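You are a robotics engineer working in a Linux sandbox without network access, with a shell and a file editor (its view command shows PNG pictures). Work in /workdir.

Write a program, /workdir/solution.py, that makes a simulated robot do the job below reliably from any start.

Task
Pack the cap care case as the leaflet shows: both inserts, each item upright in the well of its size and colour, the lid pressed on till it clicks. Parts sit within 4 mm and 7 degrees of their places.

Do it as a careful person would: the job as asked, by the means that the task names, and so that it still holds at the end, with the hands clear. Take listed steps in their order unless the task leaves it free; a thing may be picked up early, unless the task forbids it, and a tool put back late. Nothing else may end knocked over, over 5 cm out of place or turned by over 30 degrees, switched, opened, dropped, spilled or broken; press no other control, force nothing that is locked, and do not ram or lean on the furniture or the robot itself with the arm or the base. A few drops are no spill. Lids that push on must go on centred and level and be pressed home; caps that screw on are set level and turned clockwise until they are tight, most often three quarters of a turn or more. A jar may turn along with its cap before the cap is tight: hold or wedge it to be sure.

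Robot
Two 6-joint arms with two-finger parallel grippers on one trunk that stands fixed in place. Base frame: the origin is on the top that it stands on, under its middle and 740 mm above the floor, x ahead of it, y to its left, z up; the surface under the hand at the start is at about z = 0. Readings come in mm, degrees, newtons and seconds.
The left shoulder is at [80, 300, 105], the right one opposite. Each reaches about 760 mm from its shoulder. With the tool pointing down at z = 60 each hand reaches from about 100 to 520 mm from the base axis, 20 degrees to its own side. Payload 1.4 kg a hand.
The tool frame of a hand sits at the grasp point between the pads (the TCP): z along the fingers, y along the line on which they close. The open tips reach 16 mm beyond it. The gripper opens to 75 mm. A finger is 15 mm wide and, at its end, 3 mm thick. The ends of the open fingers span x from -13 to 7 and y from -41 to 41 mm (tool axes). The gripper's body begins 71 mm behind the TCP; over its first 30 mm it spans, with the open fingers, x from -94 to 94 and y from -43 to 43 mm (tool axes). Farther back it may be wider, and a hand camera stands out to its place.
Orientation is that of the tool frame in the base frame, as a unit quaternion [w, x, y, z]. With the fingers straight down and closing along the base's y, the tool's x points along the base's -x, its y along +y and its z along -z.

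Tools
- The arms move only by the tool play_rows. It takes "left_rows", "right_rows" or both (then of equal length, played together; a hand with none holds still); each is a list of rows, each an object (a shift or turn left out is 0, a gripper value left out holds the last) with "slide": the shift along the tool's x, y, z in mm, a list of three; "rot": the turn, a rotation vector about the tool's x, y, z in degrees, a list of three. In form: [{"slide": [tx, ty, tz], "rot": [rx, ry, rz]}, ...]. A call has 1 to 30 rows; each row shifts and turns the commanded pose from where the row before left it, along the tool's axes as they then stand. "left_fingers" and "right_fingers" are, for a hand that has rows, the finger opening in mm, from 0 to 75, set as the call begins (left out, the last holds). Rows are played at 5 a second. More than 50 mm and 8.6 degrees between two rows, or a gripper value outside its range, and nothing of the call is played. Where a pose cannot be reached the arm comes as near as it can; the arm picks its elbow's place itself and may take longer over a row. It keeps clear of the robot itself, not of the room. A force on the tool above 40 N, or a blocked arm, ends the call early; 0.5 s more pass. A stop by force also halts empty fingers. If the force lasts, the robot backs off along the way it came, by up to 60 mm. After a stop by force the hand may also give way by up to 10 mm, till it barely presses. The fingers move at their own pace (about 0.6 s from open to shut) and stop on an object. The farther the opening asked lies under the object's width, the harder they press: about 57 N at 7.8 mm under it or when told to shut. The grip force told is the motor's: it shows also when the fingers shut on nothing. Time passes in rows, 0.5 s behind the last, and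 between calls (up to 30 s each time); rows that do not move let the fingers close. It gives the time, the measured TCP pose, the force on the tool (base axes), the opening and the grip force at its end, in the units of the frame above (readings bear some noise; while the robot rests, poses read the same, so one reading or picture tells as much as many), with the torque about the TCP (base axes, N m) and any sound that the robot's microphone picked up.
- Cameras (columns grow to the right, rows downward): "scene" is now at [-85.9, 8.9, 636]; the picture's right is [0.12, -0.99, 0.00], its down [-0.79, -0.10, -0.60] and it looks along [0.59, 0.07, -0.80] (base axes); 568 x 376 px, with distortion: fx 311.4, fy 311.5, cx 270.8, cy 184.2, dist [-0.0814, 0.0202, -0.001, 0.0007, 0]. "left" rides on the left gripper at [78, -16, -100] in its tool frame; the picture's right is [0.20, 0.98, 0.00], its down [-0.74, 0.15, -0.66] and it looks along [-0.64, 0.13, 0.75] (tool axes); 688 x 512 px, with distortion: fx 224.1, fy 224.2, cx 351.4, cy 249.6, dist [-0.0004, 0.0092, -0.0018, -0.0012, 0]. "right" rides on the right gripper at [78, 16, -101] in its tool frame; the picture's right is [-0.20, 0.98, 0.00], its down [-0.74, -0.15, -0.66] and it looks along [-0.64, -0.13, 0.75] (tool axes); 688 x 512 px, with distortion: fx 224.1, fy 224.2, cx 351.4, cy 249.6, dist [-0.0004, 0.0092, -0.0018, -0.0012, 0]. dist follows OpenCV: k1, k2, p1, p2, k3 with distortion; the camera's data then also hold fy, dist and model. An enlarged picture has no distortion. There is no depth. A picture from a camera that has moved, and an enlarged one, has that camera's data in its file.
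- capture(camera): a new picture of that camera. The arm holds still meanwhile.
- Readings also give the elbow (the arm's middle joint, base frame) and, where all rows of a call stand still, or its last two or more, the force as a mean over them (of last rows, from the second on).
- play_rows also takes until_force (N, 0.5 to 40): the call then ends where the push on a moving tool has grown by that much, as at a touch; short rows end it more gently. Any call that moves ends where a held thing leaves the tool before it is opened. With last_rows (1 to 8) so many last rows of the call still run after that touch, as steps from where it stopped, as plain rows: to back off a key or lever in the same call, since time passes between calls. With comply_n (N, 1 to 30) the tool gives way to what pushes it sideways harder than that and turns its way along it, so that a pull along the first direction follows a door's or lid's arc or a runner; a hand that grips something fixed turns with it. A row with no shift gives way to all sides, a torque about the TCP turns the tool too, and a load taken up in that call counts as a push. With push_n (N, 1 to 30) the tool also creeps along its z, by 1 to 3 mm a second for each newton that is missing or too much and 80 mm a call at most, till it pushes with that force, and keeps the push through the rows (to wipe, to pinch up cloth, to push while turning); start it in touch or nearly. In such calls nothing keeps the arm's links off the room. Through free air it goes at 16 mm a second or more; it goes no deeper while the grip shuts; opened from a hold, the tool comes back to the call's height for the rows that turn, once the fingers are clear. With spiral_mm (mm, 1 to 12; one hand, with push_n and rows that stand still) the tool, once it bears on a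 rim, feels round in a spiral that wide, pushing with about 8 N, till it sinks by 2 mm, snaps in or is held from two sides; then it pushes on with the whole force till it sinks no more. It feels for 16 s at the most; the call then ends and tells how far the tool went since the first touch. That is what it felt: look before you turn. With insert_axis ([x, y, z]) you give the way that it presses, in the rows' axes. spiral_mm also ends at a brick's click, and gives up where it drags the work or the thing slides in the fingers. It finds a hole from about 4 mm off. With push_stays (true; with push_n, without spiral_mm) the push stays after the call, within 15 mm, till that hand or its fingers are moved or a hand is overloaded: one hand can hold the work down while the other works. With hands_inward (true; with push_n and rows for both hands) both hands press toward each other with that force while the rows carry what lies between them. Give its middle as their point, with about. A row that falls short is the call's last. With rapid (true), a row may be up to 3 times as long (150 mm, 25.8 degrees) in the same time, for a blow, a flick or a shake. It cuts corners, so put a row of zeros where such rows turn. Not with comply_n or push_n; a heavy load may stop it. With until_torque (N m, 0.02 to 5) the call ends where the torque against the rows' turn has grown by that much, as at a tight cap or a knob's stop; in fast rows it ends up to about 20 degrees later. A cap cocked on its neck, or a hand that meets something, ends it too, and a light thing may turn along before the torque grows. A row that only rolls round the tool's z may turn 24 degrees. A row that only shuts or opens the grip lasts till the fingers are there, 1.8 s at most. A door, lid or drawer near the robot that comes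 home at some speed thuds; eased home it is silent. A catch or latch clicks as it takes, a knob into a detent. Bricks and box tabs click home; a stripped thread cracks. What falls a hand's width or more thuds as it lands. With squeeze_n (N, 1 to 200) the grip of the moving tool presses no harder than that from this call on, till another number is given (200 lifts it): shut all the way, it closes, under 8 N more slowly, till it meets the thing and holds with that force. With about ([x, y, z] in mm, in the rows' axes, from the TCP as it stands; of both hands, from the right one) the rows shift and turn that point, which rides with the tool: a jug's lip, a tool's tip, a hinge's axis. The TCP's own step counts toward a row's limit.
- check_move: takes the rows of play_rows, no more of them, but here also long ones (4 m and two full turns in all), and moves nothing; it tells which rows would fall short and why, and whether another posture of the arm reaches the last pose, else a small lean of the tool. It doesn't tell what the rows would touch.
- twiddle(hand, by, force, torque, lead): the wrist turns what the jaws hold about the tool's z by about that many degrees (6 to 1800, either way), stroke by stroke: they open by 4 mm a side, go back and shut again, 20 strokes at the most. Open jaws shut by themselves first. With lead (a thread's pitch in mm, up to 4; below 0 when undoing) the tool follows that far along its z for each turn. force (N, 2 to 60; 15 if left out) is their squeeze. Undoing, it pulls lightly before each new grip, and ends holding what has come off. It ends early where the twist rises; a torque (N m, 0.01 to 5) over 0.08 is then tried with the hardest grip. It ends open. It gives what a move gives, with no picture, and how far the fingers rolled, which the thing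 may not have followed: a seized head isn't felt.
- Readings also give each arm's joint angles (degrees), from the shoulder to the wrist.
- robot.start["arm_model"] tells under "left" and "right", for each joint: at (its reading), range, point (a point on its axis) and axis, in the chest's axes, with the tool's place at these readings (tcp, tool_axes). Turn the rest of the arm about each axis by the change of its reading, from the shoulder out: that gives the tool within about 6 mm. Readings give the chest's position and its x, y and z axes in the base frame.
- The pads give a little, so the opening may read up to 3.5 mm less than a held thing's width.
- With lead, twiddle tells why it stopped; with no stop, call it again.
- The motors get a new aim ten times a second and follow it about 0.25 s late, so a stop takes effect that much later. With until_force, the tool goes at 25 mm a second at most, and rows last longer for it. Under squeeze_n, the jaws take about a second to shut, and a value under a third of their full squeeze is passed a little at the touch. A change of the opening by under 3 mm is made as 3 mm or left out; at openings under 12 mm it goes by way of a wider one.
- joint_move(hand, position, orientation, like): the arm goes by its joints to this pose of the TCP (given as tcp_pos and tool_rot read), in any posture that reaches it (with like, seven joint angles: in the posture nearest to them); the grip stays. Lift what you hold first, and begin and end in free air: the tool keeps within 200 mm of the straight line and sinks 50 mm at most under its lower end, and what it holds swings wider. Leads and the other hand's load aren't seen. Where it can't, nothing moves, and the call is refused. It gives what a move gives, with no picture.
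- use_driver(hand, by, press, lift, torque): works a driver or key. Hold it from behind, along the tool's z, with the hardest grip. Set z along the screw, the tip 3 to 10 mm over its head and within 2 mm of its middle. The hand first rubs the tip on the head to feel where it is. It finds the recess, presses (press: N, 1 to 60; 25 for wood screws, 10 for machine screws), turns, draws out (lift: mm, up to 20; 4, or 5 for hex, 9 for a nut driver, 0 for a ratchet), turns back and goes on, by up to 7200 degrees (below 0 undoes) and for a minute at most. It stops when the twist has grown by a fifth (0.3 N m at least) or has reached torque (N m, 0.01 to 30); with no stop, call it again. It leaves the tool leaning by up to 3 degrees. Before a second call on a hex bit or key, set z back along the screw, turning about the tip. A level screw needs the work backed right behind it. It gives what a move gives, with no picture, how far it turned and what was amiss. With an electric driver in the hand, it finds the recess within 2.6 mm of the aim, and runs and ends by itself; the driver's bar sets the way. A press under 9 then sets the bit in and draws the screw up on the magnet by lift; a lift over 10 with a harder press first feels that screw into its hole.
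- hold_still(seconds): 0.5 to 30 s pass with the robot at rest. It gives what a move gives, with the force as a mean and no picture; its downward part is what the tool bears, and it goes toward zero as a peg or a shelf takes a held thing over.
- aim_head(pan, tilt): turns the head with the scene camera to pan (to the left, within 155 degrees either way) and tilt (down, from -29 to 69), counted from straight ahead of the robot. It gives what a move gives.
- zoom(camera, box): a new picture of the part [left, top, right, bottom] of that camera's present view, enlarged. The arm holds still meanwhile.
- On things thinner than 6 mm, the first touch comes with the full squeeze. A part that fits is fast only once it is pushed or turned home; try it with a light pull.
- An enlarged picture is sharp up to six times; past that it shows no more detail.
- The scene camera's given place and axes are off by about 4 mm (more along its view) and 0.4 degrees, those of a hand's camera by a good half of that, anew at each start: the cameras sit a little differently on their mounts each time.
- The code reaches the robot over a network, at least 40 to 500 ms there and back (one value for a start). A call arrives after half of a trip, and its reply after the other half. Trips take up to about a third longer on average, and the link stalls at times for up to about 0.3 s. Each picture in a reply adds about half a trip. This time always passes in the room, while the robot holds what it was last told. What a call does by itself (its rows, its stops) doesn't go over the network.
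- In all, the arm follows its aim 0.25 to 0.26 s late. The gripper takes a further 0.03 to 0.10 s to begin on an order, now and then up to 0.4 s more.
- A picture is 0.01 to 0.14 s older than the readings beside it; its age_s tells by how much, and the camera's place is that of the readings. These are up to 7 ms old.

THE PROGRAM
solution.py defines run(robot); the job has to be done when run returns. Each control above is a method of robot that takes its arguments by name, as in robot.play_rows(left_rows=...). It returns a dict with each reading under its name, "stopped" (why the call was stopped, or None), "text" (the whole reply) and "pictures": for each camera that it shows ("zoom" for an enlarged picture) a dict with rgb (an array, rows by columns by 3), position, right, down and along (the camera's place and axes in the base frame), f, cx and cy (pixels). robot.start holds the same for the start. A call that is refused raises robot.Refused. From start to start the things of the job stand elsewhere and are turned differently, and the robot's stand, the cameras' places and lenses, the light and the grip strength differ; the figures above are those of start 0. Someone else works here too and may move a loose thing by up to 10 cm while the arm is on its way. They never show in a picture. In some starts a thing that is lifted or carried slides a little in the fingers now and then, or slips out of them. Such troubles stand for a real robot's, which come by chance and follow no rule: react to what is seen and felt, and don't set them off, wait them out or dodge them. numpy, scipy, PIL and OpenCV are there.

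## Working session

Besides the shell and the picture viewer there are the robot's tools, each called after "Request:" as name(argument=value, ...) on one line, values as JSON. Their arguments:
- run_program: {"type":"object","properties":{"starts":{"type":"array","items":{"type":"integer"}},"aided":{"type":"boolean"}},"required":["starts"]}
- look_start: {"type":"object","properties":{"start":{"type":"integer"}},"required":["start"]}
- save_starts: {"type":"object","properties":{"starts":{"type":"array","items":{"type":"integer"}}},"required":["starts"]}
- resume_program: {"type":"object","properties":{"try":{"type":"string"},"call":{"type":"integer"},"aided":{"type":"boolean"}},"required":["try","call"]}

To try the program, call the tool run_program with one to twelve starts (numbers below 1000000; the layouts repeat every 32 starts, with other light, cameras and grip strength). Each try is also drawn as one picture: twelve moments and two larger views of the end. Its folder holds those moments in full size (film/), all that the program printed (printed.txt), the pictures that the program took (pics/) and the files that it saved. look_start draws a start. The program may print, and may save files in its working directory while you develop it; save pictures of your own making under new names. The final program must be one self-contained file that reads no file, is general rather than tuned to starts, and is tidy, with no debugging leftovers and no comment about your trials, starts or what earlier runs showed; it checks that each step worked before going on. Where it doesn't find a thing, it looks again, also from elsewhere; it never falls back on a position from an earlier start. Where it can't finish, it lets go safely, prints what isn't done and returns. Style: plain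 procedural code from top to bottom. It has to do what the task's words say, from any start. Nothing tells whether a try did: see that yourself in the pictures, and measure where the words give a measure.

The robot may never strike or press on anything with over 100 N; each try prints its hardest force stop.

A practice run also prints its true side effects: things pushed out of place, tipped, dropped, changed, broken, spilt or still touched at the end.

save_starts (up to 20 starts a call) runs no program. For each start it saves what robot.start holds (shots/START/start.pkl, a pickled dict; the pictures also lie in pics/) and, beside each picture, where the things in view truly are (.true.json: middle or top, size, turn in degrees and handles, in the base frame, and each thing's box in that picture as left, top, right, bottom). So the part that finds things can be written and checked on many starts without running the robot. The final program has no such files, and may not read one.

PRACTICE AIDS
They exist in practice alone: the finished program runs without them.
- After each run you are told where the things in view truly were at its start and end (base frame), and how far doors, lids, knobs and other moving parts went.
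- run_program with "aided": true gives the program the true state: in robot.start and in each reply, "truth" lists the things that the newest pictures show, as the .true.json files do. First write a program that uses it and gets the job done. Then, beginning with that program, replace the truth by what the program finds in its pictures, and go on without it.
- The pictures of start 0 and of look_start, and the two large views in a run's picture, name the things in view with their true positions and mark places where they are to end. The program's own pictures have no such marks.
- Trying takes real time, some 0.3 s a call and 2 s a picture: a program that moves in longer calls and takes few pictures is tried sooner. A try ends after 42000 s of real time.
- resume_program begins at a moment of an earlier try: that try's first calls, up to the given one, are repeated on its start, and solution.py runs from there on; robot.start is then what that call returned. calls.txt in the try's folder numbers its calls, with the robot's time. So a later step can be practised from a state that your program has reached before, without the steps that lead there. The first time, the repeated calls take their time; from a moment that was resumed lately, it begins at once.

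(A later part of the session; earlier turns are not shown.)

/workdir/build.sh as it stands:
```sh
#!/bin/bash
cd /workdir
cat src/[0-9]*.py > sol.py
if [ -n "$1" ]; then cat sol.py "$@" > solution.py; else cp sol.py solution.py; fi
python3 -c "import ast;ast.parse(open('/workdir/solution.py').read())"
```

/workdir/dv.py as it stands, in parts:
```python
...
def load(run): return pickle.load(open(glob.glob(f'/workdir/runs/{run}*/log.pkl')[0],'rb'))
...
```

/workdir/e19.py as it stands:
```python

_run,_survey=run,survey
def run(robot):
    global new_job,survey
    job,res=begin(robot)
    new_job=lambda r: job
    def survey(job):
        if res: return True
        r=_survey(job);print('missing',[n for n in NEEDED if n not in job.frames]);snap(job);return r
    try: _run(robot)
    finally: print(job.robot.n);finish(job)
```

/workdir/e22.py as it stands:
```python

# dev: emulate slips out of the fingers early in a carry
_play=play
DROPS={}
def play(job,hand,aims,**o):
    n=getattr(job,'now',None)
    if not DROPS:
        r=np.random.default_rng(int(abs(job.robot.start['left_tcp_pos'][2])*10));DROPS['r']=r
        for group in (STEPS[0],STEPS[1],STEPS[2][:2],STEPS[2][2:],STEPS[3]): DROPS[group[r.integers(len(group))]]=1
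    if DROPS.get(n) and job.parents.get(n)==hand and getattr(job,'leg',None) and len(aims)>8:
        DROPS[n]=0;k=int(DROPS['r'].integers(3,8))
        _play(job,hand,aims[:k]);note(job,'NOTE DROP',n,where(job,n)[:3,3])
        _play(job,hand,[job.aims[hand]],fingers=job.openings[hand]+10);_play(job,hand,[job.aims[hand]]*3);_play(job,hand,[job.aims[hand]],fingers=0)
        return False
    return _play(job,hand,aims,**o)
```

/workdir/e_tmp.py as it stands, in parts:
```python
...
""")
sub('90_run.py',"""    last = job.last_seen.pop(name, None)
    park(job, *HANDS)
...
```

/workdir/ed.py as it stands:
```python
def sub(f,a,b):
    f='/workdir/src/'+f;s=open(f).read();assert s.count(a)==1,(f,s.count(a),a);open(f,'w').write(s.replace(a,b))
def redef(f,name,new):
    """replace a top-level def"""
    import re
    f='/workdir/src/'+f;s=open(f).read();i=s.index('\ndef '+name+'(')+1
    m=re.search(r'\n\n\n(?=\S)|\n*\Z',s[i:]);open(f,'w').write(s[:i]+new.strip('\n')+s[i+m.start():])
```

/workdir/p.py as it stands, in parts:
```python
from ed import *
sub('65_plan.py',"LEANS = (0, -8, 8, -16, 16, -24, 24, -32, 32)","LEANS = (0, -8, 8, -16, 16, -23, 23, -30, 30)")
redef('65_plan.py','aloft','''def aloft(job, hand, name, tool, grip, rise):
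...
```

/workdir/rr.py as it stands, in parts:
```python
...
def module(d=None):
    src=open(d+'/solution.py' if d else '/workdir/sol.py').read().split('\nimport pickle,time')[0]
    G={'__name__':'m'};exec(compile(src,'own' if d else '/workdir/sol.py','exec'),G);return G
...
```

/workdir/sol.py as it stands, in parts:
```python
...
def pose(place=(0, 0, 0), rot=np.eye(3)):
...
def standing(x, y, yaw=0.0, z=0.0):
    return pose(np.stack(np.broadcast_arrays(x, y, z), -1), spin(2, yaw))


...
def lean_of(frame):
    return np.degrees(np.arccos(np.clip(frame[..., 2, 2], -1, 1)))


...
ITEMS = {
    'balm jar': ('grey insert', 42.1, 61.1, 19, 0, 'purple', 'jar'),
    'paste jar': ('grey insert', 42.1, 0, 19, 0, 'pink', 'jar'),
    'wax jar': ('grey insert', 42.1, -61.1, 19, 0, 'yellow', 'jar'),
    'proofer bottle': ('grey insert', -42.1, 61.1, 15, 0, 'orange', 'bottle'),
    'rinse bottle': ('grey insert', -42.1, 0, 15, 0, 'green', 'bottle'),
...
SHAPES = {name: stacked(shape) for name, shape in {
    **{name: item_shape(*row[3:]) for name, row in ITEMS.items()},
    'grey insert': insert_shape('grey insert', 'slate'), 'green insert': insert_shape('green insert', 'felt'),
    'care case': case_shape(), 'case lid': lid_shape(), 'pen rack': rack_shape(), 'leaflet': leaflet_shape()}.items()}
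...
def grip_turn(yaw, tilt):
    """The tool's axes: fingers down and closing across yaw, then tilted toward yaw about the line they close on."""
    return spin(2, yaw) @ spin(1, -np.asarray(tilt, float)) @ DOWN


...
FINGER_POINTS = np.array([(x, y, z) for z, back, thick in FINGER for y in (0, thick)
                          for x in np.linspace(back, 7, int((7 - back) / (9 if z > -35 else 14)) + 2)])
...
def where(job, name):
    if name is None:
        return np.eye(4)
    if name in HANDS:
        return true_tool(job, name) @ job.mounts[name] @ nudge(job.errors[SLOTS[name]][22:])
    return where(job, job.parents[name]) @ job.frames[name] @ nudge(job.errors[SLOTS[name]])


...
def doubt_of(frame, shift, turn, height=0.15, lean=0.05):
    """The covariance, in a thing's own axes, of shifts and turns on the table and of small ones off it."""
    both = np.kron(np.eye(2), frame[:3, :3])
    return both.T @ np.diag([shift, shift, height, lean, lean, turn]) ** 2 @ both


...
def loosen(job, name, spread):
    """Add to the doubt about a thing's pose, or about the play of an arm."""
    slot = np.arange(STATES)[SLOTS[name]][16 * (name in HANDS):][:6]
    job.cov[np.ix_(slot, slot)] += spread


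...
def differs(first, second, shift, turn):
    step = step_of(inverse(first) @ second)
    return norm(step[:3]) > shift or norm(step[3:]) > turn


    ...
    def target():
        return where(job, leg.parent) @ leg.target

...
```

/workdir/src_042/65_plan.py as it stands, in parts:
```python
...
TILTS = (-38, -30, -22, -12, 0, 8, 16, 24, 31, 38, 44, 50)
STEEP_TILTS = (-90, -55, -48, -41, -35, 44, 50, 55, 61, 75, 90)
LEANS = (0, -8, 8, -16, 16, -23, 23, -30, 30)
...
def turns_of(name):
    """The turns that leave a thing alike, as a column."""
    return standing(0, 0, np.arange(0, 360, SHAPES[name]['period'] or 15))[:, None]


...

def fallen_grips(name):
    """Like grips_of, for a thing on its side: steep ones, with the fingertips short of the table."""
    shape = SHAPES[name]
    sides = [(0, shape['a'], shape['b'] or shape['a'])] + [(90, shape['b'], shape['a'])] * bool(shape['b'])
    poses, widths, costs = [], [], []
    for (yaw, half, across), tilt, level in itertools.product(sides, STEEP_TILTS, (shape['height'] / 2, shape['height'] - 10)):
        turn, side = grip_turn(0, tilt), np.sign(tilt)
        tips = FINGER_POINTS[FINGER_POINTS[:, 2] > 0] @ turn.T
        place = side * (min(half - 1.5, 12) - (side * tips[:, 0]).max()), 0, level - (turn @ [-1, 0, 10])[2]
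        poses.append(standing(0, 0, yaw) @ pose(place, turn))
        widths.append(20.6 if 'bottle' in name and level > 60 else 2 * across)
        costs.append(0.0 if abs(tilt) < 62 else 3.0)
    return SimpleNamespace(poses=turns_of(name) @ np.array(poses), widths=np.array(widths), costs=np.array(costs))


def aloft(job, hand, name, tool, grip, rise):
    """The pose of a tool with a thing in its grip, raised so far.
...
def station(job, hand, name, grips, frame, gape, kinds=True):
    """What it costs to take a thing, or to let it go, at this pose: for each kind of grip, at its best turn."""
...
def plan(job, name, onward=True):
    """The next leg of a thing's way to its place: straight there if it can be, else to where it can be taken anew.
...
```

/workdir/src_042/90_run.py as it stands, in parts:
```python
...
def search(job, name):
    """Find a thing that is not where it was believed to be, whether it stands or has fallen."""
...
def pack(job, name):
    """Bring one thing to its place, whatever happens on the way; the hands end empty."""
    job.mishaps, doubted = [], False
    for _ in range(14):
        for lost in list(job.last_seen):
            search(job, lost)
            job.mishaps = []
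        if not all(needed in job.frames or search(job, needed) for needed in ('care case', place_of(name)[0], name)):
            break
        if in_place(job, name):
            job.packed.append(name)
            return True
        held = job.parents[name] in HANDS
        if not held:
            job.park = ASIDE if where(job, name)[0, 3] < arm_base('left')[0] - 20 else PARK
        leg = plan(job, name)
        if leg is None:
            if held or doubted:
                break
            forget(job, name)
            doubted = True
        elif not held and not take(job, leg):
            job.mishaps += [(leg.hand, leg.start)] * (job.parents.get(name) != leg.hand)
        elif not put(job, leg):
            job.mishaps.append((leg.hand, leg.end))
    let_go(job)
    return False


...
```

Request:
run_program(starts=[128,129,130,131,132,133], aided=true)

```text
start 128: the program ran to its end; ended at 884 s after 575 calls; force stops 0; side effects: none; picture: runs/043_start128/film.png
truly, at the start (base frame, mm): care case middle [349.0, 182.0, 16.0], turned -91.0 degrees; grey insert middle [533.0, -165.0, 21.0], turned -93.0 degrees; wash bottle middle [171.0, 244.0, 39.0], turned 99.0 degrees; rinse bottle middle [493.0, 334.0, 39.0], turned -136.0 degrees; proofer bottle middle [239.0, 504.0, 39.0], turned -73.0 degrees; wax jar middle [324.0, 600.0, 22.0], turned 83.0 degrees; balm jar middle [329.0, 396.0, 22.0], turned 19.0 degrees; green insert middle [548.0, -349.0, 21.0], turned -90.0 degrees; red fabric pen middle [342.0, -100.0, 44.0], turned -79.0 degrees; black fabric pen middle [351.0, -144.0, 44.0], turned -79.0 degrees; purple fabric pen middle [360.0, -188.0, 44.0], turned -79.0 degrees; teal fabric pen middle [369.0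, -232.0, 44.0], turned -79.0 degrees; suede eraser middle [154.0, 67.0, 22.0], turned -112.0 degrees; sweatband tape middle [150.0, -108.0, 21.0], turned 87.0 degrees; felt brush middle [188.0, -297.0, 22.0], turned 178.0 degrees; stain soap middle [142.0, -205.0, 22.0], turned 37.0 degrees
truly, at the end (base frame, mm): care case middle [349.0, 182.0, 16.0], turned -91.0 degrees; grey insert middle [350.0, 257.0, 27.0], turned -91.0 degrees; wash bottle middle [289.0, 300.0, 45.0], turned 98.0 degrees; rinse bottle middle [351.0, 299.0, 45.0], turned -137.0 degrees; proofer bottle middle [413.0, 297.0, 45.0], turned -12.0 degrees; wax jar middle [289.0, 215.0, 28.0], turned 29.0 degrees; paste jar middle [350.0, 214.0, 28.0], turned -100.0 degrees; balm jar middle [411.0, 214.0, 28.0], turned -11.0 degrees; green insert middle [347.0, 108.0, 27.0], turned -91.0 degrees; red fabric pen middle [280.0, 161.0, 46.0], turned -50.0 degrees; black fabric pen middle [324.0, 160.0, 46.0], turned -50.0 degrees; purple fabric pen middle [371.0, 160.0, 46.0], turned -49.0 degrees; teal fabric pen middle [494.0, -165.0, 7.0], turned -124.0 degrees; suede eraser middle [285.0, 108.0, 28.0], turned -91.0 degrees; sweatband tape middle [409.0, 108.0, 27.0], turned 146.0 degrees; felt brush middle [286.0, 57.0, 28.0], turned 89.0 degrees
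missing []
Not done: teal fabric pen, closing the lid
575

start 129: the program ran to its end; ended at 1244 s after 740 calls; force stops 0; side effects: none; picture: runs/043_start129/film.png
truly, at the start (base frame, mm): care case middle [319.0, 119.0, 16.0], turned -90.0 degrees; grey insert middle [529.0, -173.0, 21.0], turned -90.0 degrees; wash bottle middle [217.0, 490.0, 39.0], turned -101.0 degrees; rinse bottle middle [316.0, 327.0, 39.0], turned -141.0 degrees; proofer bottle middle [484.0, 314.0, 39.0], turned -110.0 degrees; wax jar middle [318.0, 607.0, 22.0], turned -77.0 degrees; paste jar middle [128.0, 183.0, 22.0], turned -8.0 degrees; balm jar middle [396.0, 333.0, 22.0], turned -172.0 degrees; green insert middle [538.0, -347.0, 21.0], turned -85.0 degrees; red fabric pen middle [361.0, -91.0, 44.0], turned -91.0 degrees; black fabric pen middle [360.0, -136.0, 44.0], turned -91.0 degrees; purple fabric pen middle [359.0, -181.0, 44.0], turned -91.0 degrees; teal fabric pen middle [358.0, -226.0, 44.0], turned -91.0 degrees; suede eraser middle [136.0, -71.0, 22.0], turned 39.0 degrees; sweatband tape middle [269.0, -167.0, 21.0], turned -50.0 degrees; felt brush middle [252.0, -82.0, 22.0], turned -173.0 degrees
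truly, at the end (base frame, mm): care case middle [319.0, 119.0, 16.0], turned -90.0 degrees; grey insert middle [319.0, 194.0, 27.0], turned -90.0 degrees; wash bottle middle [258.0, 235.0, 45.0], turned -161.0 degrees; rinse bottle middle [318.0, 235.0, 45.0], turned -170.0 degrees; proofer bottle middle [381.0, 236.0, 45.0], turned -60.0 degrees; wax jar middle [257.0, 151.0, 28.0], turned -152.0 degrees; paste jar middle [319.0, 152.0, 28.0], turned -37.0 degrees; balm jar middle [380.0, 151.0, 28.0], turned 155.0 degrees; green insert middle [319.0, 45.0, 27.0], turned -89.0 degrees; red fabric pen middle [249.0, 95.0, 46.0], turned -60.0 degrees; black fabric pen middle [296.0, 97.0, 46.0], turned -46.0 degrees; purple fabric pen middle [341.0, 97.0, 46.0], turned -46.0 degrees; teal fabric pen middle [387.0, 98.0, 46.0], turned -61.0 degrees; suede eraser middle [257.0, 45.0, 28.0], turned 91.0 degrees; sweatband tape middle [381.0, 46.0, 27.0], turned -33.0 degrees; felt brush middle [259.0, -7.0, 28.0], turned -89.0 degrees
missing []
The case is packed and its lid has clicked home.
740

start 130: the program ran to its end; ended at 1245 s after 659 calls; force stops 0; side effects: none; picture: runs/043_start130/film.png
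truly, at the start (base frame, mm): care case middle [345.0, -87.0, 16.0], turned -92.0 degrees; grey insert middle [525.0, -370.0, 21.0], turned -99.0 degrees; wash bottle middle [376.0, 117.0, 39.0], turned -89.0 degrees; rinse bottle middle [278.0, 228.0, 39.0], turned 18.0 degrees; proofer bottle middle [313.0, 123.0, 39.0], turned 9.0 degrees; wax jar middle [300.0, 319.0, 22.0], turned 34.0 degrees; paste jar middle [67.0, 152.0, 22.0], turned -73.0 degrees; balm jar middle [149.0, 300.0, 22.0], turned -93.0 degrees; green insert middle [510.0, -550.0, 21.0], turned -90.0 degrees; red fabric pen middle [352.0, -283.0, 44.0], turned -93.0 degrees; black fabric pen middle [349.0, -328.0, 44.0], turned -93.0 degrees; purple fabric pen middle [347.0, -372.0, 44.0], turned -93.0 degrees; teal fabric pen middle [345.0, -417.0, 44.0], turned -93.0 degrees; suede eraser middle [188.0, 13.0, 22.0], turned 7.0 degrees; sweatband tape middle [180.0, -332.0, 21.0], turned -30.0 degrees; felt brush middle [497.0, -182.0, 22.0], turned 5.0 degrees
truly, at the end (base frame, mm): care case middle [345.0, -87.0, 16.0], turned -92.0 degrees; grey insert middle [347.0, -11.0, 27.0], turned -92.0 degrees; wash bottle middle [286.0, 32.0, 45.0], turned -107.0 degrees; rinse bottle middle [347.0, 31.0, 45.0], turned -12.0 degrees; proofer bottle middle [408.0, 30.0, 45.0], turned -47.0 degrees; wax jar middle [284.0, -51.0, 28.0], turned -13.0 degrees; paste jar middle [347.0, -53.0, 28.0], turned -84.0 degrees; balm jar middle [407.0, -54.0, 28.0], turned 70.0 degrees; green insert middle [344.0, -160.0, 27.0], turned -92.0 degrees; red fabric pen middle [352.0, -283.0, 44.0], turned -93.0 degrees; black fabric pen middle [349.0, -328.0, 44.0], turned -93.0 degrees; purple fabric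 pen middle [347.0, -372.0, 44.0], turned -93.0 degrees; teal fabric pen middle [345.0, -417.0, 44.0], turned -93.0 degrees; suede eraser middle [283.0, -158.0, 28.0], turned -92.0 degrees; sweatband tape middle [406.0, -162.0, 27.0], turned 44.0 degrees; felt brush middle [459.0, -193.0, 23.0], turned 0.0 degrees
missing []
Not done: felt brush, teal fabric pen, purple fabric pen, black fabric pen, red fabric pen, closing the lid
659

start 131: the program ran to its end; ended at 1292 s after 711 calls; force stops 0; side effects: none; picture: runs/043_start131/film.png
truly, at the start (base frame, mm): care case middle [327.0, -169.0, 16.0], turned -90.0 degrees; grey insert middle [511.0, -473.0, 21.0], turned -92.0 degrees; wash bottle middle [143.0, -192.0, 39.0], turned 107.0 degrees; rinse bottle middle [225.0, 89.0, 39.0], turned -121.0 degrees; proofer bottle middle [119.0, 107.0, 39.0], turned -69.0 degrees; wax jar middle [272.0, 165.0, 22.0], turned -147.0 degrees; paste jar middle [239.0, 296.0, 22.0], turned -14.0 degrees; balm jar middle [347.0, 245.0, 22.0], turned -98.0 degrees; green insert middle [510.0, -650.0, 21.0], turned -90.0 degrees; red fabric pen middle [370.0, -378.0, 44.0], turned -87.0 degrees; black fabric pen middle [373.0, -423.0, 44.0], turned -87.0 degrees; purple fabric pen middle [375.0, -468.0, 44.0], turned -87.0 degrees; teal fabric pen middle [378.0, -513.0, 44.0], turned -87.0 degrees; suede eraser middle [242.0, -609.0, 22.0], turned -170.0 degrees; sweatband tape middle [304.0, -407.0, 21.0], turned -123.0 degrees; felt brush middle [164.0, -520.0, 22.0], turned -108.0 degrees
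truly, at the end (base frame, mm): care case middle [327.0, -169.0, 16.0], turned -90.0 degrees; grey insert middle [327.0, -95.0, 27.0], turned -90.0 degrees; wash bottle middle [266.0, -52.0, 45.0], turned 137.0 degrees; rinse bottle middle [327.0, -54.0, 45.0], turned -39.0 degrees; proofer bottle middle [388.0, -52.0, 45.0], turned -115.0 degrees; wax jar middle [266.0, -136.0, 28.0], turned -169.0 degrees; paste jar middle [326.0, -137.0, 28.0], turned -104.0 degrees; balm jar middle [387.0, -138.0, 28.0], turned -113.0 degrees; green insert middle [327.0, -244.0, 27.0], turned -91.0 degrees; red fabric pen middle [260.0, -192.0, 46.0], turned 32.0 degrees; black fabric pen middle [303.0, -193.0, 46.0], turned -43.0 degrees; purple fabric pen middle [349.0, -192.0, 46.0], turned -43.0 degrees; teal fabric pen middle [395.0, -193.0, 46.0], turned -42.0 degrees; suede eraser middle [265.0, -243.0, 28.0], turned -91.0 degrees; sweatband tape middle [387.0, -244.0, 27.0], turned -108.0 degrees; felt brush middle [265.0, -295.0, 28.0], turned -90.0 degrees
missing []
The case is packed and its lid has clicked home.
711

start 132: the program ran to its end; ended at 953 s after 491 calls; force stops 0; side effects: none; picture: runs/043_start132/film.png
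truly, at the start (base frame, mm): care case middle [335.0, 140.0, 16.0], turned -90.0 degrees; grey insert middle [518.0, -176.0, 21.0], turned -86.0 degrees; wash bottle middle [182.0, 242.0, 39.0], turned -116.0 degrees; rinse bottle middle [343.0, 567.0, 39.0], turned -52.0 degrees; proofer bottle middle [180.0, 581.0, 39.0], turned -92.0 degrees; wax jar middle [131.0, 119.0, 22.0], turned 80.0 degrees; paste jar middle [309.0, 438.0, 22.0], turned 143.0 degrees; balm jar middle [487.0, 188.0, 22.0], turned 87.0 degrees; green insert middle [517.0, -344.0, 21.0], turned -91.0 degrees; red fabric pen middle [315.0, -94.0, 44.0], turned -68.0 degrees; black fabric pen middle [332.0, -136.0, 44.0], turned -68.0 degrees; purple fabric pen middle [348.0, -178.0, 44.0], turned -68.0 degrees; teal fabric pen middle [365.0, -219.0, 44.0], turned -68.0 degrees; suede eraser middle [196.0, -69.0, 22.0], turned 103.0 degrees; sweatband tape middle [483.0, 75.0, 21.0], turned -112.0 degrees; felt brush middle [128.0, -153.0, 22.0], turned 25.0 degrees
truly, at the end (base frame, mm): care case middle [335.0, 140.0, 16.0], turned -90.0 degrees; grey insert middle [335.0, 216.0, 27.0], turned -90.0 degrees; wash bottle middle [155.0, 305.0, 15.0], turned -154.0 degrees; rinse bottle middle [334.0, 257.0, 45.0], turned -98.0 degrees; proofer bottle middle [395.0, 257.0, 45.0], turned -152.0 degrees; wax jar middle [272.0, 173.0, 28.0], turned 109.0 degrees; paste jar middle [334.0, 172.0, 28.0], turned 69.0 degrees; balm jar middle [397.0, 173.0, 28.0], turned 86.0 degrees; green insert middle [335.0, 66.0, 27.0], turned -90.0 degrees; red fabric pen middle [315.0, -94.0, 44.0], turned -68.0 degrees; black fabric pen middle [332.0, -136.0, 44.0], turned -68.0 degrees; purple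 fabric pen middle [348.0, -178.0, 44.0], turned -68.0 degrees; teal fabric pen middle [365.0, -219.0, 44.0], turned -68.0 degrees; suede eraser middle [196.0, -69.0, 22.0], turned 103.0 degrees; sweatband tape middle [483.0, 75.0, 21.0], turned -112.0 degrees; felt brush middle [128.0, -153.0, 22.0], turned 25.0 degrees
missing []
Not done: wash bottle, lint refill, stain soap, felt brush, sweatband tape, suede eraser, teal fabric pen, purple fabric pen, black fabric pen, red fabric pen, closing the lid
491

start 133: the program ran to its end; ended at 1466 s after 948 calls; force stops 0; side effects: none; picture: runs/043_start133/film.png
truly, at the start (base frame, mm): care case middle [328.0, 34.0, 16.0], turned -97.0 degrees; grey insert middle [596.0, -262.0, 21.0], turned -93.0 degrees; wash bottle middle [215.0, 326.0, 39.0], turned -62.0 degrees; rinse bottle middle [374.0, 276.0, 39.0], turned 28.0 degrees; proofer bottle middle [137.0, 233.0, 39.0], turned -68.0 degrees; wax jar middle [170.0, -25.0, 22.0], turned 106.0 degrees; paste jar middle [339.0, 529.0, 22.0], turned -23.0 degrees; balm jar middle [461.0, 250.0, 22.0], turned -93.0 degrees; green insert middle [593.0, -441.0, 21.0], turned -89.0 degrees; red fabric pen middle [319.0, -182.0, 44.0], turned -83.0 degrees; black fabric pen middle [324.0, -227.0, 44.0], turned -83.0 degrees; purple fabric pen middle [330.0, -271.0, 44.0], turned -83.0 degrees; teal fabric pen middle [335.0, -316.0, 44.0], turned -83.0 degrees; suede eraser middle [449.0, -312.0, 22.0], turned -74.0 degrees; sweatband tape middle [361.0, -409.0, 21.0], turned -37.0 degrees; felt brush middle [452.0, -190.0, 22.0], turned -101.0 degrees
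truly, at the end (base frame, mm): care case middle [328.0, 34.0, 16.0], turned -97.0 degrees; grey insert middle [337.0, 108.0, 27.0], turned -97.0 degrees; wash bottle middle [281.0, 159.0, 45.0], turned -106.0 degrees; rinse bottle middle [342.0, 151.0, 45.0], turned 6.0 degrees; proofer bottle middle [402.0, 142.0, 45.0], turned 163.0 degrees; wax jar middle [271.0, 75.0, 28.0], turned 144.0 degrees; paste jar middle [331.0, 67.0, 28.0], turned -123.0 degrees; balm jar middle [393.0, 58.0, 28.0], turned -101.0 degrees; green insert middle [318.0, -40.0, 27.0], turned -97.0 degrees; red fabric pen middle [255.0, 21.0, 46.0], turned -45.0 degrees; black fabric pen middle [301.0, 14.0, 46.0], turned -45.0 degrees; purple fabric pen middle [347.0, 9.0, 46.0], turned 13.0 degrees; teal fabric pen middle [393.0, 3.0, 46.0], turned -45.0 degrees; suede eraser middle [257.0, -32.0, 28.0], turned -97.0 degrees; sweatband tape middle [380.0, -47.0, 27.0], turned -3.0 degrees; felt brush middle [252.0, -83.0, 28.0], turned 83.0 degrees
missing []
The case is packed and its lid has clicked home.
948
```

```bash
cd /workdir; for s in 128 130 132; do echo == $s; grep -E 'DROP|SEARCH|NO PLAN|NOT PACKED|TAKE FAILED|PLAN.*tilt -?[5-9][0-9]|MOVED|STOP' runs/043_start$s/notes.txt | sed -E 's/\.0([],) ])/\1/g; s/ +/ /g; s/None//g; s/array//g' | cut -c1-150 | head -42; done
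```

```text
== 128
[203] NOTE DROP wax jar [356.5 537.6 35.5]
[209] SEARCH wax jar 0s ([343, 527, 22], 74, 0) (([343.5, 525.6, 22. ]), 0)
[245] NOTE DROP proofer bottle [289.3 477.1 32.5]
[251] SEARCH proofer bottle 8s ([259, 456, 15], -58, 90) (([258.4, 453.5, 15. ]), 90)
[337] NOTE DROP stain soap [ 188.6 -154.1 94.4]
[343] SEARCH stain soap 0s ([142, -205, 22], 37, 0) (([ 190.6, -165.5, 22. ]), 0)
[407] NOTE DROP sweatband tape [145.3 -93.1 80.9]
[413] SEARCH sweatband tape 0s ([146, -92, 21], 87, 0) (([145.6, -92.5, 21. ]), 0)
[495] NOTE DROP teal fabric pen [ 436.9 -130.1 89.4]
[501] SEARCH teal fabric pen 7s ([494, -165, 7], -124, 90) (([ 492.3, -166.2, 7. ]), 90)
[501] NO PLAN teal fabric pen ([494, -165, 7], -124, 90) [ 459. -144. 7.]
[503] SEARCH teal fabric pen 7s ([494, -165, 7], -124, 90) (([ 492.5, -166.1, 7. ]), 90)
[503] NO PLAN teal fabric pen ([494, -165, 7], -124, 90) [ 459.2 -144. 7. ]
[503] NOT PACKED teal fabric pen ([494, -165, 7], -124, 90)
[572] NO PLAN teal fabric pen ([494, -165, 7], -124, 90) [ 459.2 -144. 7. ]
[575] SEARCH teal fabric pen 7s ([494, -165, 7], -124, 90) (([ 492.4, -166.1, 7. ]), 90)
[575] NO PLAN teal fabric pen ([494, -165, 7], -124, 90) [ 459.1 -144. 7. ]
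[575] NOT PACKED teal fabric pen ([494, -165, 7], -124, 90)
== 130
[151] NOTE DROP paste jar [140.4 39.1 84.1]
[157] SEARCH paste jar 0s ([139, 47, 22], -67, 0) (([139.6, 46.2, 22. ]), 0)
[218] NOTE DROP proofer bottle [319. 96.5 75.3]
[220] MOVED rinse bottle [278, 228, 39] 18 -> [279, 235, 39] 20 tilt 0
[224] SEARCH proofer bottle 8s ([259, 210, 15], 73, 90) (([258.8, 209.3, 15. ]), 90)
[224] NO PLAN proofer bottle ([259, 210, 15], 73, 90) [295.8 197.7 15. ]
[226] SEARCH proofer bottle 7s ([259, 210, 15], 73, 90) (([259. , 209.3, 15. ]), 90)
[226] NO PLAN proofer bottle ([259, 210, 15], 73, 90) [296. 197.7 15. ]
[226] NOT PACKED proofer bottle ([259, 210, 15], 73, 90)
[275] PLAN proofer bottle left tilt -55 lean 0 w 30 cost 3.5  [210. 320. -0.] 3s ([259, 210, 15], 72, 90) [296. 197.7 15. ]
[369] NOTE DROP felt brush [ 480.8 -188.2 54.1]
[375] SEARCH felt brush 0s ([459, -193, 23], 0, 40) (([ 448.2, -192.6, 22. ]), 0)
[381] TAKE FAILED 38 ([459, -193, 23], 0, 40) 
[384] SEARCH felt brush 0s ([459, -193, 23], 0, 40) (([ 448.1, -192.6, 22. ]), 0)
[390] TAKE FAILED 38 ([459, -193, 23], 0, 40) 
[393] SEARCH felt brush 0s ([459, -193, 23], 0, 40) (([ 448.1, -192.7, 22. ]), 0)
[399] TAKE FAILED 38 ([459, -193, 23], 0, 40) 
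[402] SEARCH felt brush 0s ([459, -193, 23], 0, 40) (([ 448.2, -192.7, 22. ]), 0)
[408] TAKE FAILED 38 ([459, -193, 23], 0, 40) 
[411] SEARCH felt brush 0s ([459, -193, 23], 0, 40) (([ 448.1, -192.6, 22. ]), 0)
[417] TAKE FAILED 38 ([459, -193, 23], 0, 40) 
[420] SEARCH felt brush 0s ([459, -193, 23], 0, 40) (([ 448.1, -192.7, 22. ]), 0)
[426] TAKE FAILED 38 ([459, -193, 23], 0, 40) 
[429] SEARCH felt brush 0s ([459, -193, 23], 0, 40) (([ 448.3, -192.8, 22. ]), 0)
[435] TAKE FAILED 38 ([459, -193, 23], 0, 40) 
[438] SEARCH felt brush 0s ([459, -193, 23], 0, 40) (([ 448.1, -192.5, 22. ]), 0)
[444] TAKE FAILED 38 ([459, -193, 23], 0, 40) 
[447] SEARCH felt brush 0s ([459, -193, 23], 0, 40) (([ 448. , -192.7, 22. ]), 0)
[453] TAKE FAILED 38 ([459, -193, 23], 0, 40) 
[456] SEARCH felt brush 0s ([459, -193, 23], 0, 40) (([ 448.1, -192.7, 22. ]), 0)
[462] TAKE FAILED 38 ([459, -193, 23], 0, 40) 
[465] SEARCH felt brush 0s ([459, -193, 23], 0, 40) (([ 448.1, -192.8, 22. ]), 0)
[471] TAKE FAILED 38 ([459, -193, 23], 0, 40) 
[474] SEARCH felt brush 0s ([459, -193, 23], 0, 40) (([ 448.2, -192.8, 22. ]), 0)
[480] TAKE FAILED 38 ([459, -193, 23], 0, 40) 
[483] SEARCH felt brush 0s ([459, -193, 23], 0, 40) (([ 448. , -192.7, 22. ]), 0)
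[489] TAKE FAILED 38 ([459, -193, 23], 0, 40) 
[489] NOT PACKED felt brush ([459, -193, 23], 0, 40)
[492] SEARCH felt brush 0s ([459, -193, 23], 0, 40) (([ 448.2, -192.8, 22. ]), 0)
[529] NOTE DROP suede eraser [254.6 -29. 114.7]
[541] SEARCH suede eraser 10s ([220, -10, 9], -175, 90) (([220.1, -10.5, 9. ]), 90)
[541] PLAN suede eraser right tilt -90 lean 0 w 36 cost 5.4  [130. 42. 9.] 2s ([220, -10, 9], -175, 90) [202.1 2.2 9. ]
== 132
[72] STOP stopped in row 10 (right hand): the held thing left the tool; the commanded pose is now the measured one
[75] SEARCH grey insert 14s ([479, -201, 36], -92, 9) (([ 476.3, -199.7, 39.7]), 9)
[182] TAKE FAILED 36.3 ([306, 436, 29], 147, 0) [ -2.2 0. -10.4 0.2 0.3 -0. ]
[183] NOTE DROP paste jar [344.8 365.6 46.5]
[189] SEARCH paste jar 0s ([347, 374, 22], 129, 0) (([347.1, 374. , 22. ]), 0)
[298] NOTE DROP wash bottle [185.6 243.1 88. ]
[364] SEARCH wash bottle 126s ([155, 305, 15], -154, 90) (([156.6, 305. , 15. ]), 90)
[364] NO PLAN wash bottle ([155, 305, 15], -154, 90) [173.4 270.1 15. ]
[425] SEARCH wash bottle 129s ([155, 305, 15], -154, 90) (([156.4, 304.3, 15. ]), 90)
[425] NO PLAN wash bottle ([155, 305, 15], -154, 90) [173.4 269.5 15. ]
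[425] NOT PACKED wash bottle ([155, 305, 15], -154, 90)
[425] NO PLAN wash bottle ([155, 305, 15], -154, 90) [173.4 269.5 15. ]
[490] SEARCH wash bottle 98s ([155, 305, 15], -154, 90) (([156.8, 304.7, 15. ]), 90)
[490] NO PLAN wash bottle ([155, 305, 15], -154, 90) [173.7 269.9 15. ]
[490] NOT PACKED wash bottle ([155, 305, 15], -154, 90)
```

```bash
cd /workdir && python - <<'E'
from ed import *
sub('65_plan.py',"STEEP_TILTS = (-90, -55, -48, -41, -35, 44, 50, 55, 61, 75, 90)","STEEP_TILTS = (-120, -105, -90, -72, -55, -48, -41, -35, 44, 50, 55, 61, 75, 90, 105, 120)")
redef('65_plan.py','fallen_grips','''
def fallen_grips(name):
    """Like grips_of, for a thing on its side: steep ones, with the fingertips past its middle and short of the table."""
    shape = SHAPES[name]
    sides = [(0, shape['a'], shape['b'] or shape['a'])] + [(90, shape['b'], shape['a'])] * bool(shape['b'])
    levels = shape['height'] / 2, shape['height'] - 10
    poses, widths, costs = [], [], []
    for (yaw, half, across), tilt, level, depth in itertools.product(sides, STEEP_TILTS, levels, (1, 0.55)):
        turn, side = grip_turn(0, tilt), np.sign(tilt)
        tips = FINGER_POINTS[FINGER_POINTS[:, 2] > 0] @ turn.T
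        place = side * (depth * min(half - 1.5, 12) - (side * tips[:, 0]).max()), 0, level - (turn @ [-1, 0, 10])[2]
        poses.append(standing(0, 0, yaw) @ pose(place, turn))
        widths.append(20.6 if 'bottle' in name and level > 60 else 2 * across)
        costs.append(3.0 * (abs(tilt) > 62) + 4 * (1 - depth))
    return SimpleNamespace(poses=turns_of(name) @ np.array(poses), widths=np.array(widths), costs=np.array(costs))
''')
sub('90_run.py',"""        for lost in list(job.last_seen):
            search(job, lost)
            job.mishaps = []
""","""        for lost, last in list(job.last_seen.items()):
            if search(job, lost) and lost == name and not differs(last, where(job, name), 15, 15):
                loosen(job, name, doubt_of(last, 8, 8, 4, 25 * (name in ITEMS)))  # the hand didn't see it so: it may lean
            else:
                job.mishaps = []
""")
E
./build.sh spy.py e19.py e22.py
cat > t.py <<'E'
from rr import *
N=SimpleNamespace(**module())
for run,name in (('043_start128','teal fabric pen'),('043_start132','wash bottle')):
    st,T=pickle.load(open(f'runs/{run}/job.pkl','rb'));job=SimpleNamespace(robot=None,**st);job.mishaps=[]
    t=time.time();g=N.fallen_grips(name);f=N.where(job,name)
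    for gape in (16,9):
        print(gape,[np.sort(N.station(job,h,name,g,f,gape).costs+g.costs)[:4] for h in N.HANDS])
    leg=N.plan(job,name)
    print(name,leg and (leg.hand,leg.cost,leg.parent,leg.target[:3,3],N.lean_of(leg.target),leg.start),time.time()-t)
E
OMP_NUM_THREADS=1 python t.py
```

```text
16 [array([1000., 1000., 1000., 1000.]), array([3.9, 3.9, 4.1, 4.1])]
9 [array([1000., 1000., 1000., 1000.]), array([3.9, 3.9, 4.1, 4.1])]
teal fabric pen ('right', np.float64(4.579064942478967), None, array([130., -80.,   7.]), np.float64(90.0), array([ 15.5,  46.6,  62.1,  61.9, 102.7,  45.5])) 9.41545557975769
16 [array([ 5.7,  6.3,  7.8, 10.3]), array([1000., 1000., 1000., 1000.])]
9 [array([ 6. ,  6.7,  8.3, 10.6]), array([1000., 1000., 1000., 1000.])]
wash bottle ('left', np.float64(6.75511552423543), None, array([189.4, 233.6,  15. ]), np.float64(90.0), array([ 17.3,  -2.4, 137.9,  70.1,  92.2, -52.6])) 12.168776035308838
```

```bash
cd /workdir && ./build.sh spy.py e19.py && ls runs/043_start1{28,30,32}/snap* | tr '\n' ' ' | sed 's/runs.043_start//g'; echo "043_start130 489" > resume.txt
```

```text
128/snap114.pkl 128/snap148.pkl 128/snap170.pkl 128/snap191.pkl 128/snap233.pkl 128/snap273.pkl 128/snap303.pkl 128/snap324.pkl 128/snap367.pkl 128/snap393.pkl 128/snap435.pkl 128/snap458.pkl 128/snap482.pkl 128/snap503.pkl 128/snap528.pkl 128/snap55.pkl 128/snap551.pkl 128/snap572.pkl 128/snap575.pkl 130/snap108.pkl 130/snap138.pkl 130/snap179.pkl 130/snap206.pkl 130/snap226.pkl 130/snap252.pkl 130/snap275.pkl 130/snap335.pkl 130/snap357.pkl 130/snap47.pkl 130/snap489.pkl 130/snap517.pkl 130/snap603.pkl 130/snap627.pkl 130/snap659.pkl 130/snap78.pkl 132/snap114.pkl 132/snap145.pkl 132/snap170.pkl 132/snap211.pkl 132/snap238.pkl 132/snap261.pkl 132/snap286.pkl 132/snap425.pkl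 132/snap490.pkl 132/snap59.pkl 
```

Request:
resume_program(try="043_start130", call=489, aided=true)

```text
start 130: the program ran to its end; ended at 1507 s after 308 calls; force stops 0; side effects: none; picture: runs/044_start130/film.png
truly, at the start (base frame, mm): care case middle [345.0, -87.0, 16.0], turned -92.0 degrees; grey insert middle [525.0, -370.0, 21.0], turned -99.0 degrees; wash bottle middle [376.0, 117.0, 39.0], turned -89.0 degrees; rinse bottle middle [278.0, 228.0, 39.0], turned 18.0 degrees; proofer bottle middle [313.0, 123.0, 39.0], turned 9.0 degrees; wax jar middle [300.0, 319.0, 22.0], turned 34.0 degrees; paste jar middle [67.0, 152.0, 22.0], turned -73.0 degrees; balm jar middle [149.0, 300.0, 22.0], turned -93.0 degrees; green insert middle [510.0, -550.0, 21.0], turned -90.0 degrees; red fabric pen middle [352.0, -283.0, 44.0], turned -93.0 degrees; black fabric pen middle [349.0, -328.0, 44.0], turned -93.0 degrees; purple fabric pen middle [347.0, -372.0, 44.0], turned -93.0 degrees; teal fabric pen middle [345.0, -417.0, 44.0], turned -93.0 degrees; suede eraser middle [188.0, 13.0, 22.0], turned 7.0 degrees; sweatband tape middle [180.0, -332.0, 21.0], turned -30.0 degrees; felt brush middle [497.0, -182.0, 22.0], turned 5.0 degrees
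truly, at the end (base frame, mm): care case middle [345.0, -86.0, 16.0], turned -92.0 degrees; grey insert middle [347.0, -11.0, 27.0], turned -92.0 degrees; wash bottle middle [287.0, 32.0, 45.0], turned -107.0 degrees; rinse bottle middle [347.0, 31.0, 45.0], turned -12.0 degrees; proofer bottle middle [408.0, 30.0, 45.0], turned -47.0 degrees; wax jar middle [284.0, -51.0, 28.0], turned -13.0 degrees; paste jar middle [347.0, -53.0, 28.0], turned -84.0 degrees; balm jar middle [407.0, -54.0, 28.0], turned 70.0 degrees; green insert middle [343.0, -160.0, 27.0], turned -92.0 degrees; red fabric pen middle [276.0, -107.0, 46.0], turned -52.0 degrees; black fabric pen middle [323.0, -108.0, 46.0], turned -50.0 degrees; purple fabric pen middle [367.0, -109.0, 46.0], turned -50.0 degrees; teal fabric pen middle [413.0, -111.0, 46.0], turned -49.0 degrees; suede eraser middle [283.0, -159.0, 28.0], turned -92.0 degrees; sweatband tape middle [405.0, -162.0, 27.0], turned 58.0 degrees; felt brush middle [281.0, -210.0, 28.0], turned 89.0 degrees
The case is packed and its lid has clicked home.
797
```

```bash
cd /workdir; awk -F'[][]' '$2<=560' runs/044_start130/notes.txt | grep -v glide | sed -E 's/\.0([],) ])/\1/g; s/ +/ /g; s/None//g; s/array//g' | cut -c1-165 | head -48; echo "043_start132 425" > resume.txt
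```

```text
[492] SEARCH felt brush 0s ([459, -193, 23], 0, 40) (([ 448.1, -192.6, 22. ]), 0)
[492] PLAN felt brush right tilt -0 lean 0 w 22 cost 2.7 green insert [ 51.5 -61.1 0. ] 0s ([459, -193, 23], 0, 40) [ 448.1 -192.6 0. ]
[495] doubt 14.0
[496] check right felt brush 0.45/0.9 0.63/1 [ 10.4 2.1 7.1 14. -15. -1.2] cam 0.3
[498] check right felt brush 0.57/0.7 0.63/0.7 [-1.3 -0.9 -1. 0.5 0.1 -0.2] cam 1.7
[498] TAKE FAILED 38 ([459, -193, 23], 0, 40) [-13.6 -2.1 -37.6 -0.4 0.9 -0.1]
[498] PLAN felt brush right tilt -12 lean 0 w 22 cost 3.8 green insert [ 51.5 -61.1 -0. ] 0s ([459, -193, 23], 0, 40) [ 457.5 -191.1 5.7]
[501] doubt 1.0
[503] check right felt brush 0.57/0.7 0.76/0.9 [-1.4 4.6 -2.2 2.3 2.8 6.6] cam 0.0
[506] CHECK FAILED right felt brush 0.52/0.9 0.58/0.7 [0. 0. 0. 0. 0. 0.] cam 0.0
[506] FORGET felt brush ([459, -193, 23], 0, 40)
[506] TAKE FAILED 38 ([459, -193, 23], 0, 40) 
[509] SEARCH felt brush 0s ([459, -193, 23], 0, 40) (([ 448.3, -192.8, 22. ]), 0)
[509] PLAN felt brush right tilt -0 lean 0 w 22 cost 2.8 green insert [ 51.5 -61.1 0. ] 0s ([459, -193, 23], 0, 40) [ 448.3 -192.8 0. ]
[512] doubt 7.3
[513] CHECK FAILED right felt brush 0.45/0.7 0.45/0.7 [0. 0. 0. 0. 0. 0.] cam 0.0
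[515] CHECK FAILED right felt brush 0.43/0.7 0.39/0.7 [0. 0. 0. 0. 0. 0.] cam 0.0
[515] FORGET felt brush ([459, -193, 23], 0, 40)
[515] TAKE FAILED 38 ([459, -193, 23], 0, 40) 
[518] SEARCH felt brush 0s ([459, -193, 23], 0, 40) (([ 448.1, -192.7, 22. ]), 0)
[518] PLAN felt brush right tilt 16 lean 0 w 22 cost 3 green insert [ 51.5 -61.1 -0. ] 0s ([459, -193, 23], 0, 40) [ 448.1 -192.7 0. ]
[521] doubt 14.0
[522] CHECK FAILED right felt brush 0.53/0.7 0.57/0.8 [0. 0. 0. 0. 0. 0.] cam 0.0
[524] CHECK FAILED right felt brush 0.48/0.9 0.59/0.7 [0. 0. 0. 0. 0. 0.] cam 0.0
[524] FORGET felt brush ([459, -193, 23], 0, 40)
[524] TAKE FAILED 38 ([459, -193, 23], 0, 40) 
[527] SEARCH felt brush 0s ([459, -193, 23], 0, 40) (([ 448.3, -192.7, 22. ]), 0)
[527] PLAN felt brush right tilt -0 lean 0 w 22 cost 3.3 green insert [ 51.5 -61.1 0. ] 0s ([459, -193, 23], 0, 40) [ 448.3 -192.7 0. ]
[530] doubt 14.0
[531] CHECK FAILED right felt brush 0.45/1 0.46/0.8 [0. 0. 0. 0. 0. 0.] cam 0.0
[533] CHECK FAILED right felt brush 0.29/1 0.53/1 [0. 0. 0. 0. 0. 0.] cam 0.0
[533] FORGET felt brush ([459, -193, 23], 0, 40)
[533] TAKE FAILED 38 ([459, -193, 23], 0, 40) 
[536] SEARCH felt brush 0s ([459, -193, 23], 0, 40) (([ 448.2, -192.8, 22. ]), 0)
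[536] PLAN felt brush right tilt 31 lean 0 w 22 cost 3.8 green insert [ 51.5 -61.1 -0. ] 0s ([459, -193, 23], 0, 40) [ 448.2 -192.8 0. ]
[539] doubt 14.0
[540] check right felt brush 0.65/0.9 0.67/1 [ 15.1 -4. 5.5 -27.4 -22.1 2.6] cam 0.4
[542] check right felt brush 0.55/0.8 0.56/0.9 [-1.4 0.5 -2.7 -0.1 -0.4 0.7] cam 2.0
[542] TAKE FAILED 38 ([459, -193, 23], 0, 40) [ -6.7 -0.6 -39.7 -0.5 -0.4 0.8]
[542] NO PLAN felt brush ([459, -193, 23], 0, 40) [ 463. -197.8 2.6]
[542] FORGET felt brush ([459, -193, 23], 0, 40)
[545] SEARCH felt brush 0s ([459, -193, 23], 0, 40) (([ 448.1, -192.8, 22. ]), 0)
[545] PLAN felt brush right tilt -0 lean 0 w 22 cost 2.8 green insert [ 51.5 -61.1 0. ] 0s ([459, -193, 23], 0, 40) [ 448.1 -192.8 0. ]
[548] doubt 7.3
[549] CHECK FAILED right felt brush 0.44/0.7 0.47/0.7 [0. 0. 0. 0. 0. 0.] cam 0.0
[551] CHECK FAILED right felt brush 0.46/0.7 0.47/0.7 [0. 0. 0. 0. 0. 0.] cam 0.0
[551] FORGET felt brush ([459, -193, 23], 0, 40)
[551] TAKE FAILED 38 ([459, -193, 23], 0, 40) 
```

Request:
resume_program(try="043_start132", call=425, aided=true)

```text
start 132: the program ran to its end; ended at 1491 s after 424 calls; force stops 0; side effects: none; picture: runs/045_start132/film.png
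truly, at the start (base frame, mm): care case middle [335.0, 140.0, 16.0], turned -90.0 degrees; grey insert middle [518.0, -176.0, 21.0], turned -86.0 degrees; wash bottle middle [182.0, 242.0, 39.0], turned -116.0 degrees; rinse bottle middle [343.0, 567.0, 39.0], turned -52.0 degrees; proofer bottle middle [180.0, 581.0, 39.0], turned -92.0 degrees; wax jar middle [131.0, 119.0, 22.0], turned 80.0 degrees; paste jar middle [309.0, 438.0, 22.0], turned 143.0 degrees; balm jar middle [487.0, 188.0, 22.0], turned 87.0 degrees; green insert middle [517.0, -344.0, 21.0], turned -91.0 degrees; red fabric pen middle [315.0, -94.0, 44.0], turned -68.0 degrees; black fabric pen middle [332.0, -136.0, 44.0], turned -68.0 degrees; purple fabric pen middle [348.0, -178.0, 44.0], turned -68.0 degrees; teal fabric pen middle [365.0, -219.0, 44.0], turned -68.0 degrees; suede eraser middle [196.0, -69.0, 22.0], turned 103.0 degrees; sweatband tape middle [483.0, 75.0, 21.0], turned -112.0 degrees; felt brush middle [128.0, -153.0, 22.0], turned 25.0 degrees
truly, at the end (base frame, mm): care case middle [335.0, 140.0, 16.0], turned -90.0 degrees; grey insert middle [335.0, 215.0, 27.0], turned -90.0 degrees; wash bottle middle [275.0, 257.0, 45.0], turned 98.0 degrees; rinse bottle middle [334.0, 257.0, 45.0], turned -98.0 degrees; proofer bottle middle [396.0, 257.0, 45.0], turned -152.0 degrees; wax jar middle [273.0, 173.0, 28.0], turned 109.0 degrees; paste jar middle [335.0, 172.0, 28.0], turned 69.0 degrees; balm jar middle [397.0, 173.0, 28.0], turned 86.0 degrees; green insert middle [335.0, 66.0, 27.0], turned -90.0 degrees; red fabric pen middle [265.0, 118.0, 46.0], turned -38.0 degrees; black fabric pen middle [312.0, 117.0, 46.0], turned -39.0 degrees; purple fabric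 pen middle [356.0, 117.0, 46.0], turned -36.0 degrees; teal fabric pen middle [403.0, 118.0, 46.0], turned -37.0 degrees; suede eraser middle [274.0, 66.0, 28.0], turned -90.0 degrees; sweatband tape middle [395.0, 65.0, 27.0], turned -97.0 degrees; felt brush middle [275.0, 14.0, 28.0], turned 90.0 degrees
The case is packed and its lid has clicked home.
849
```

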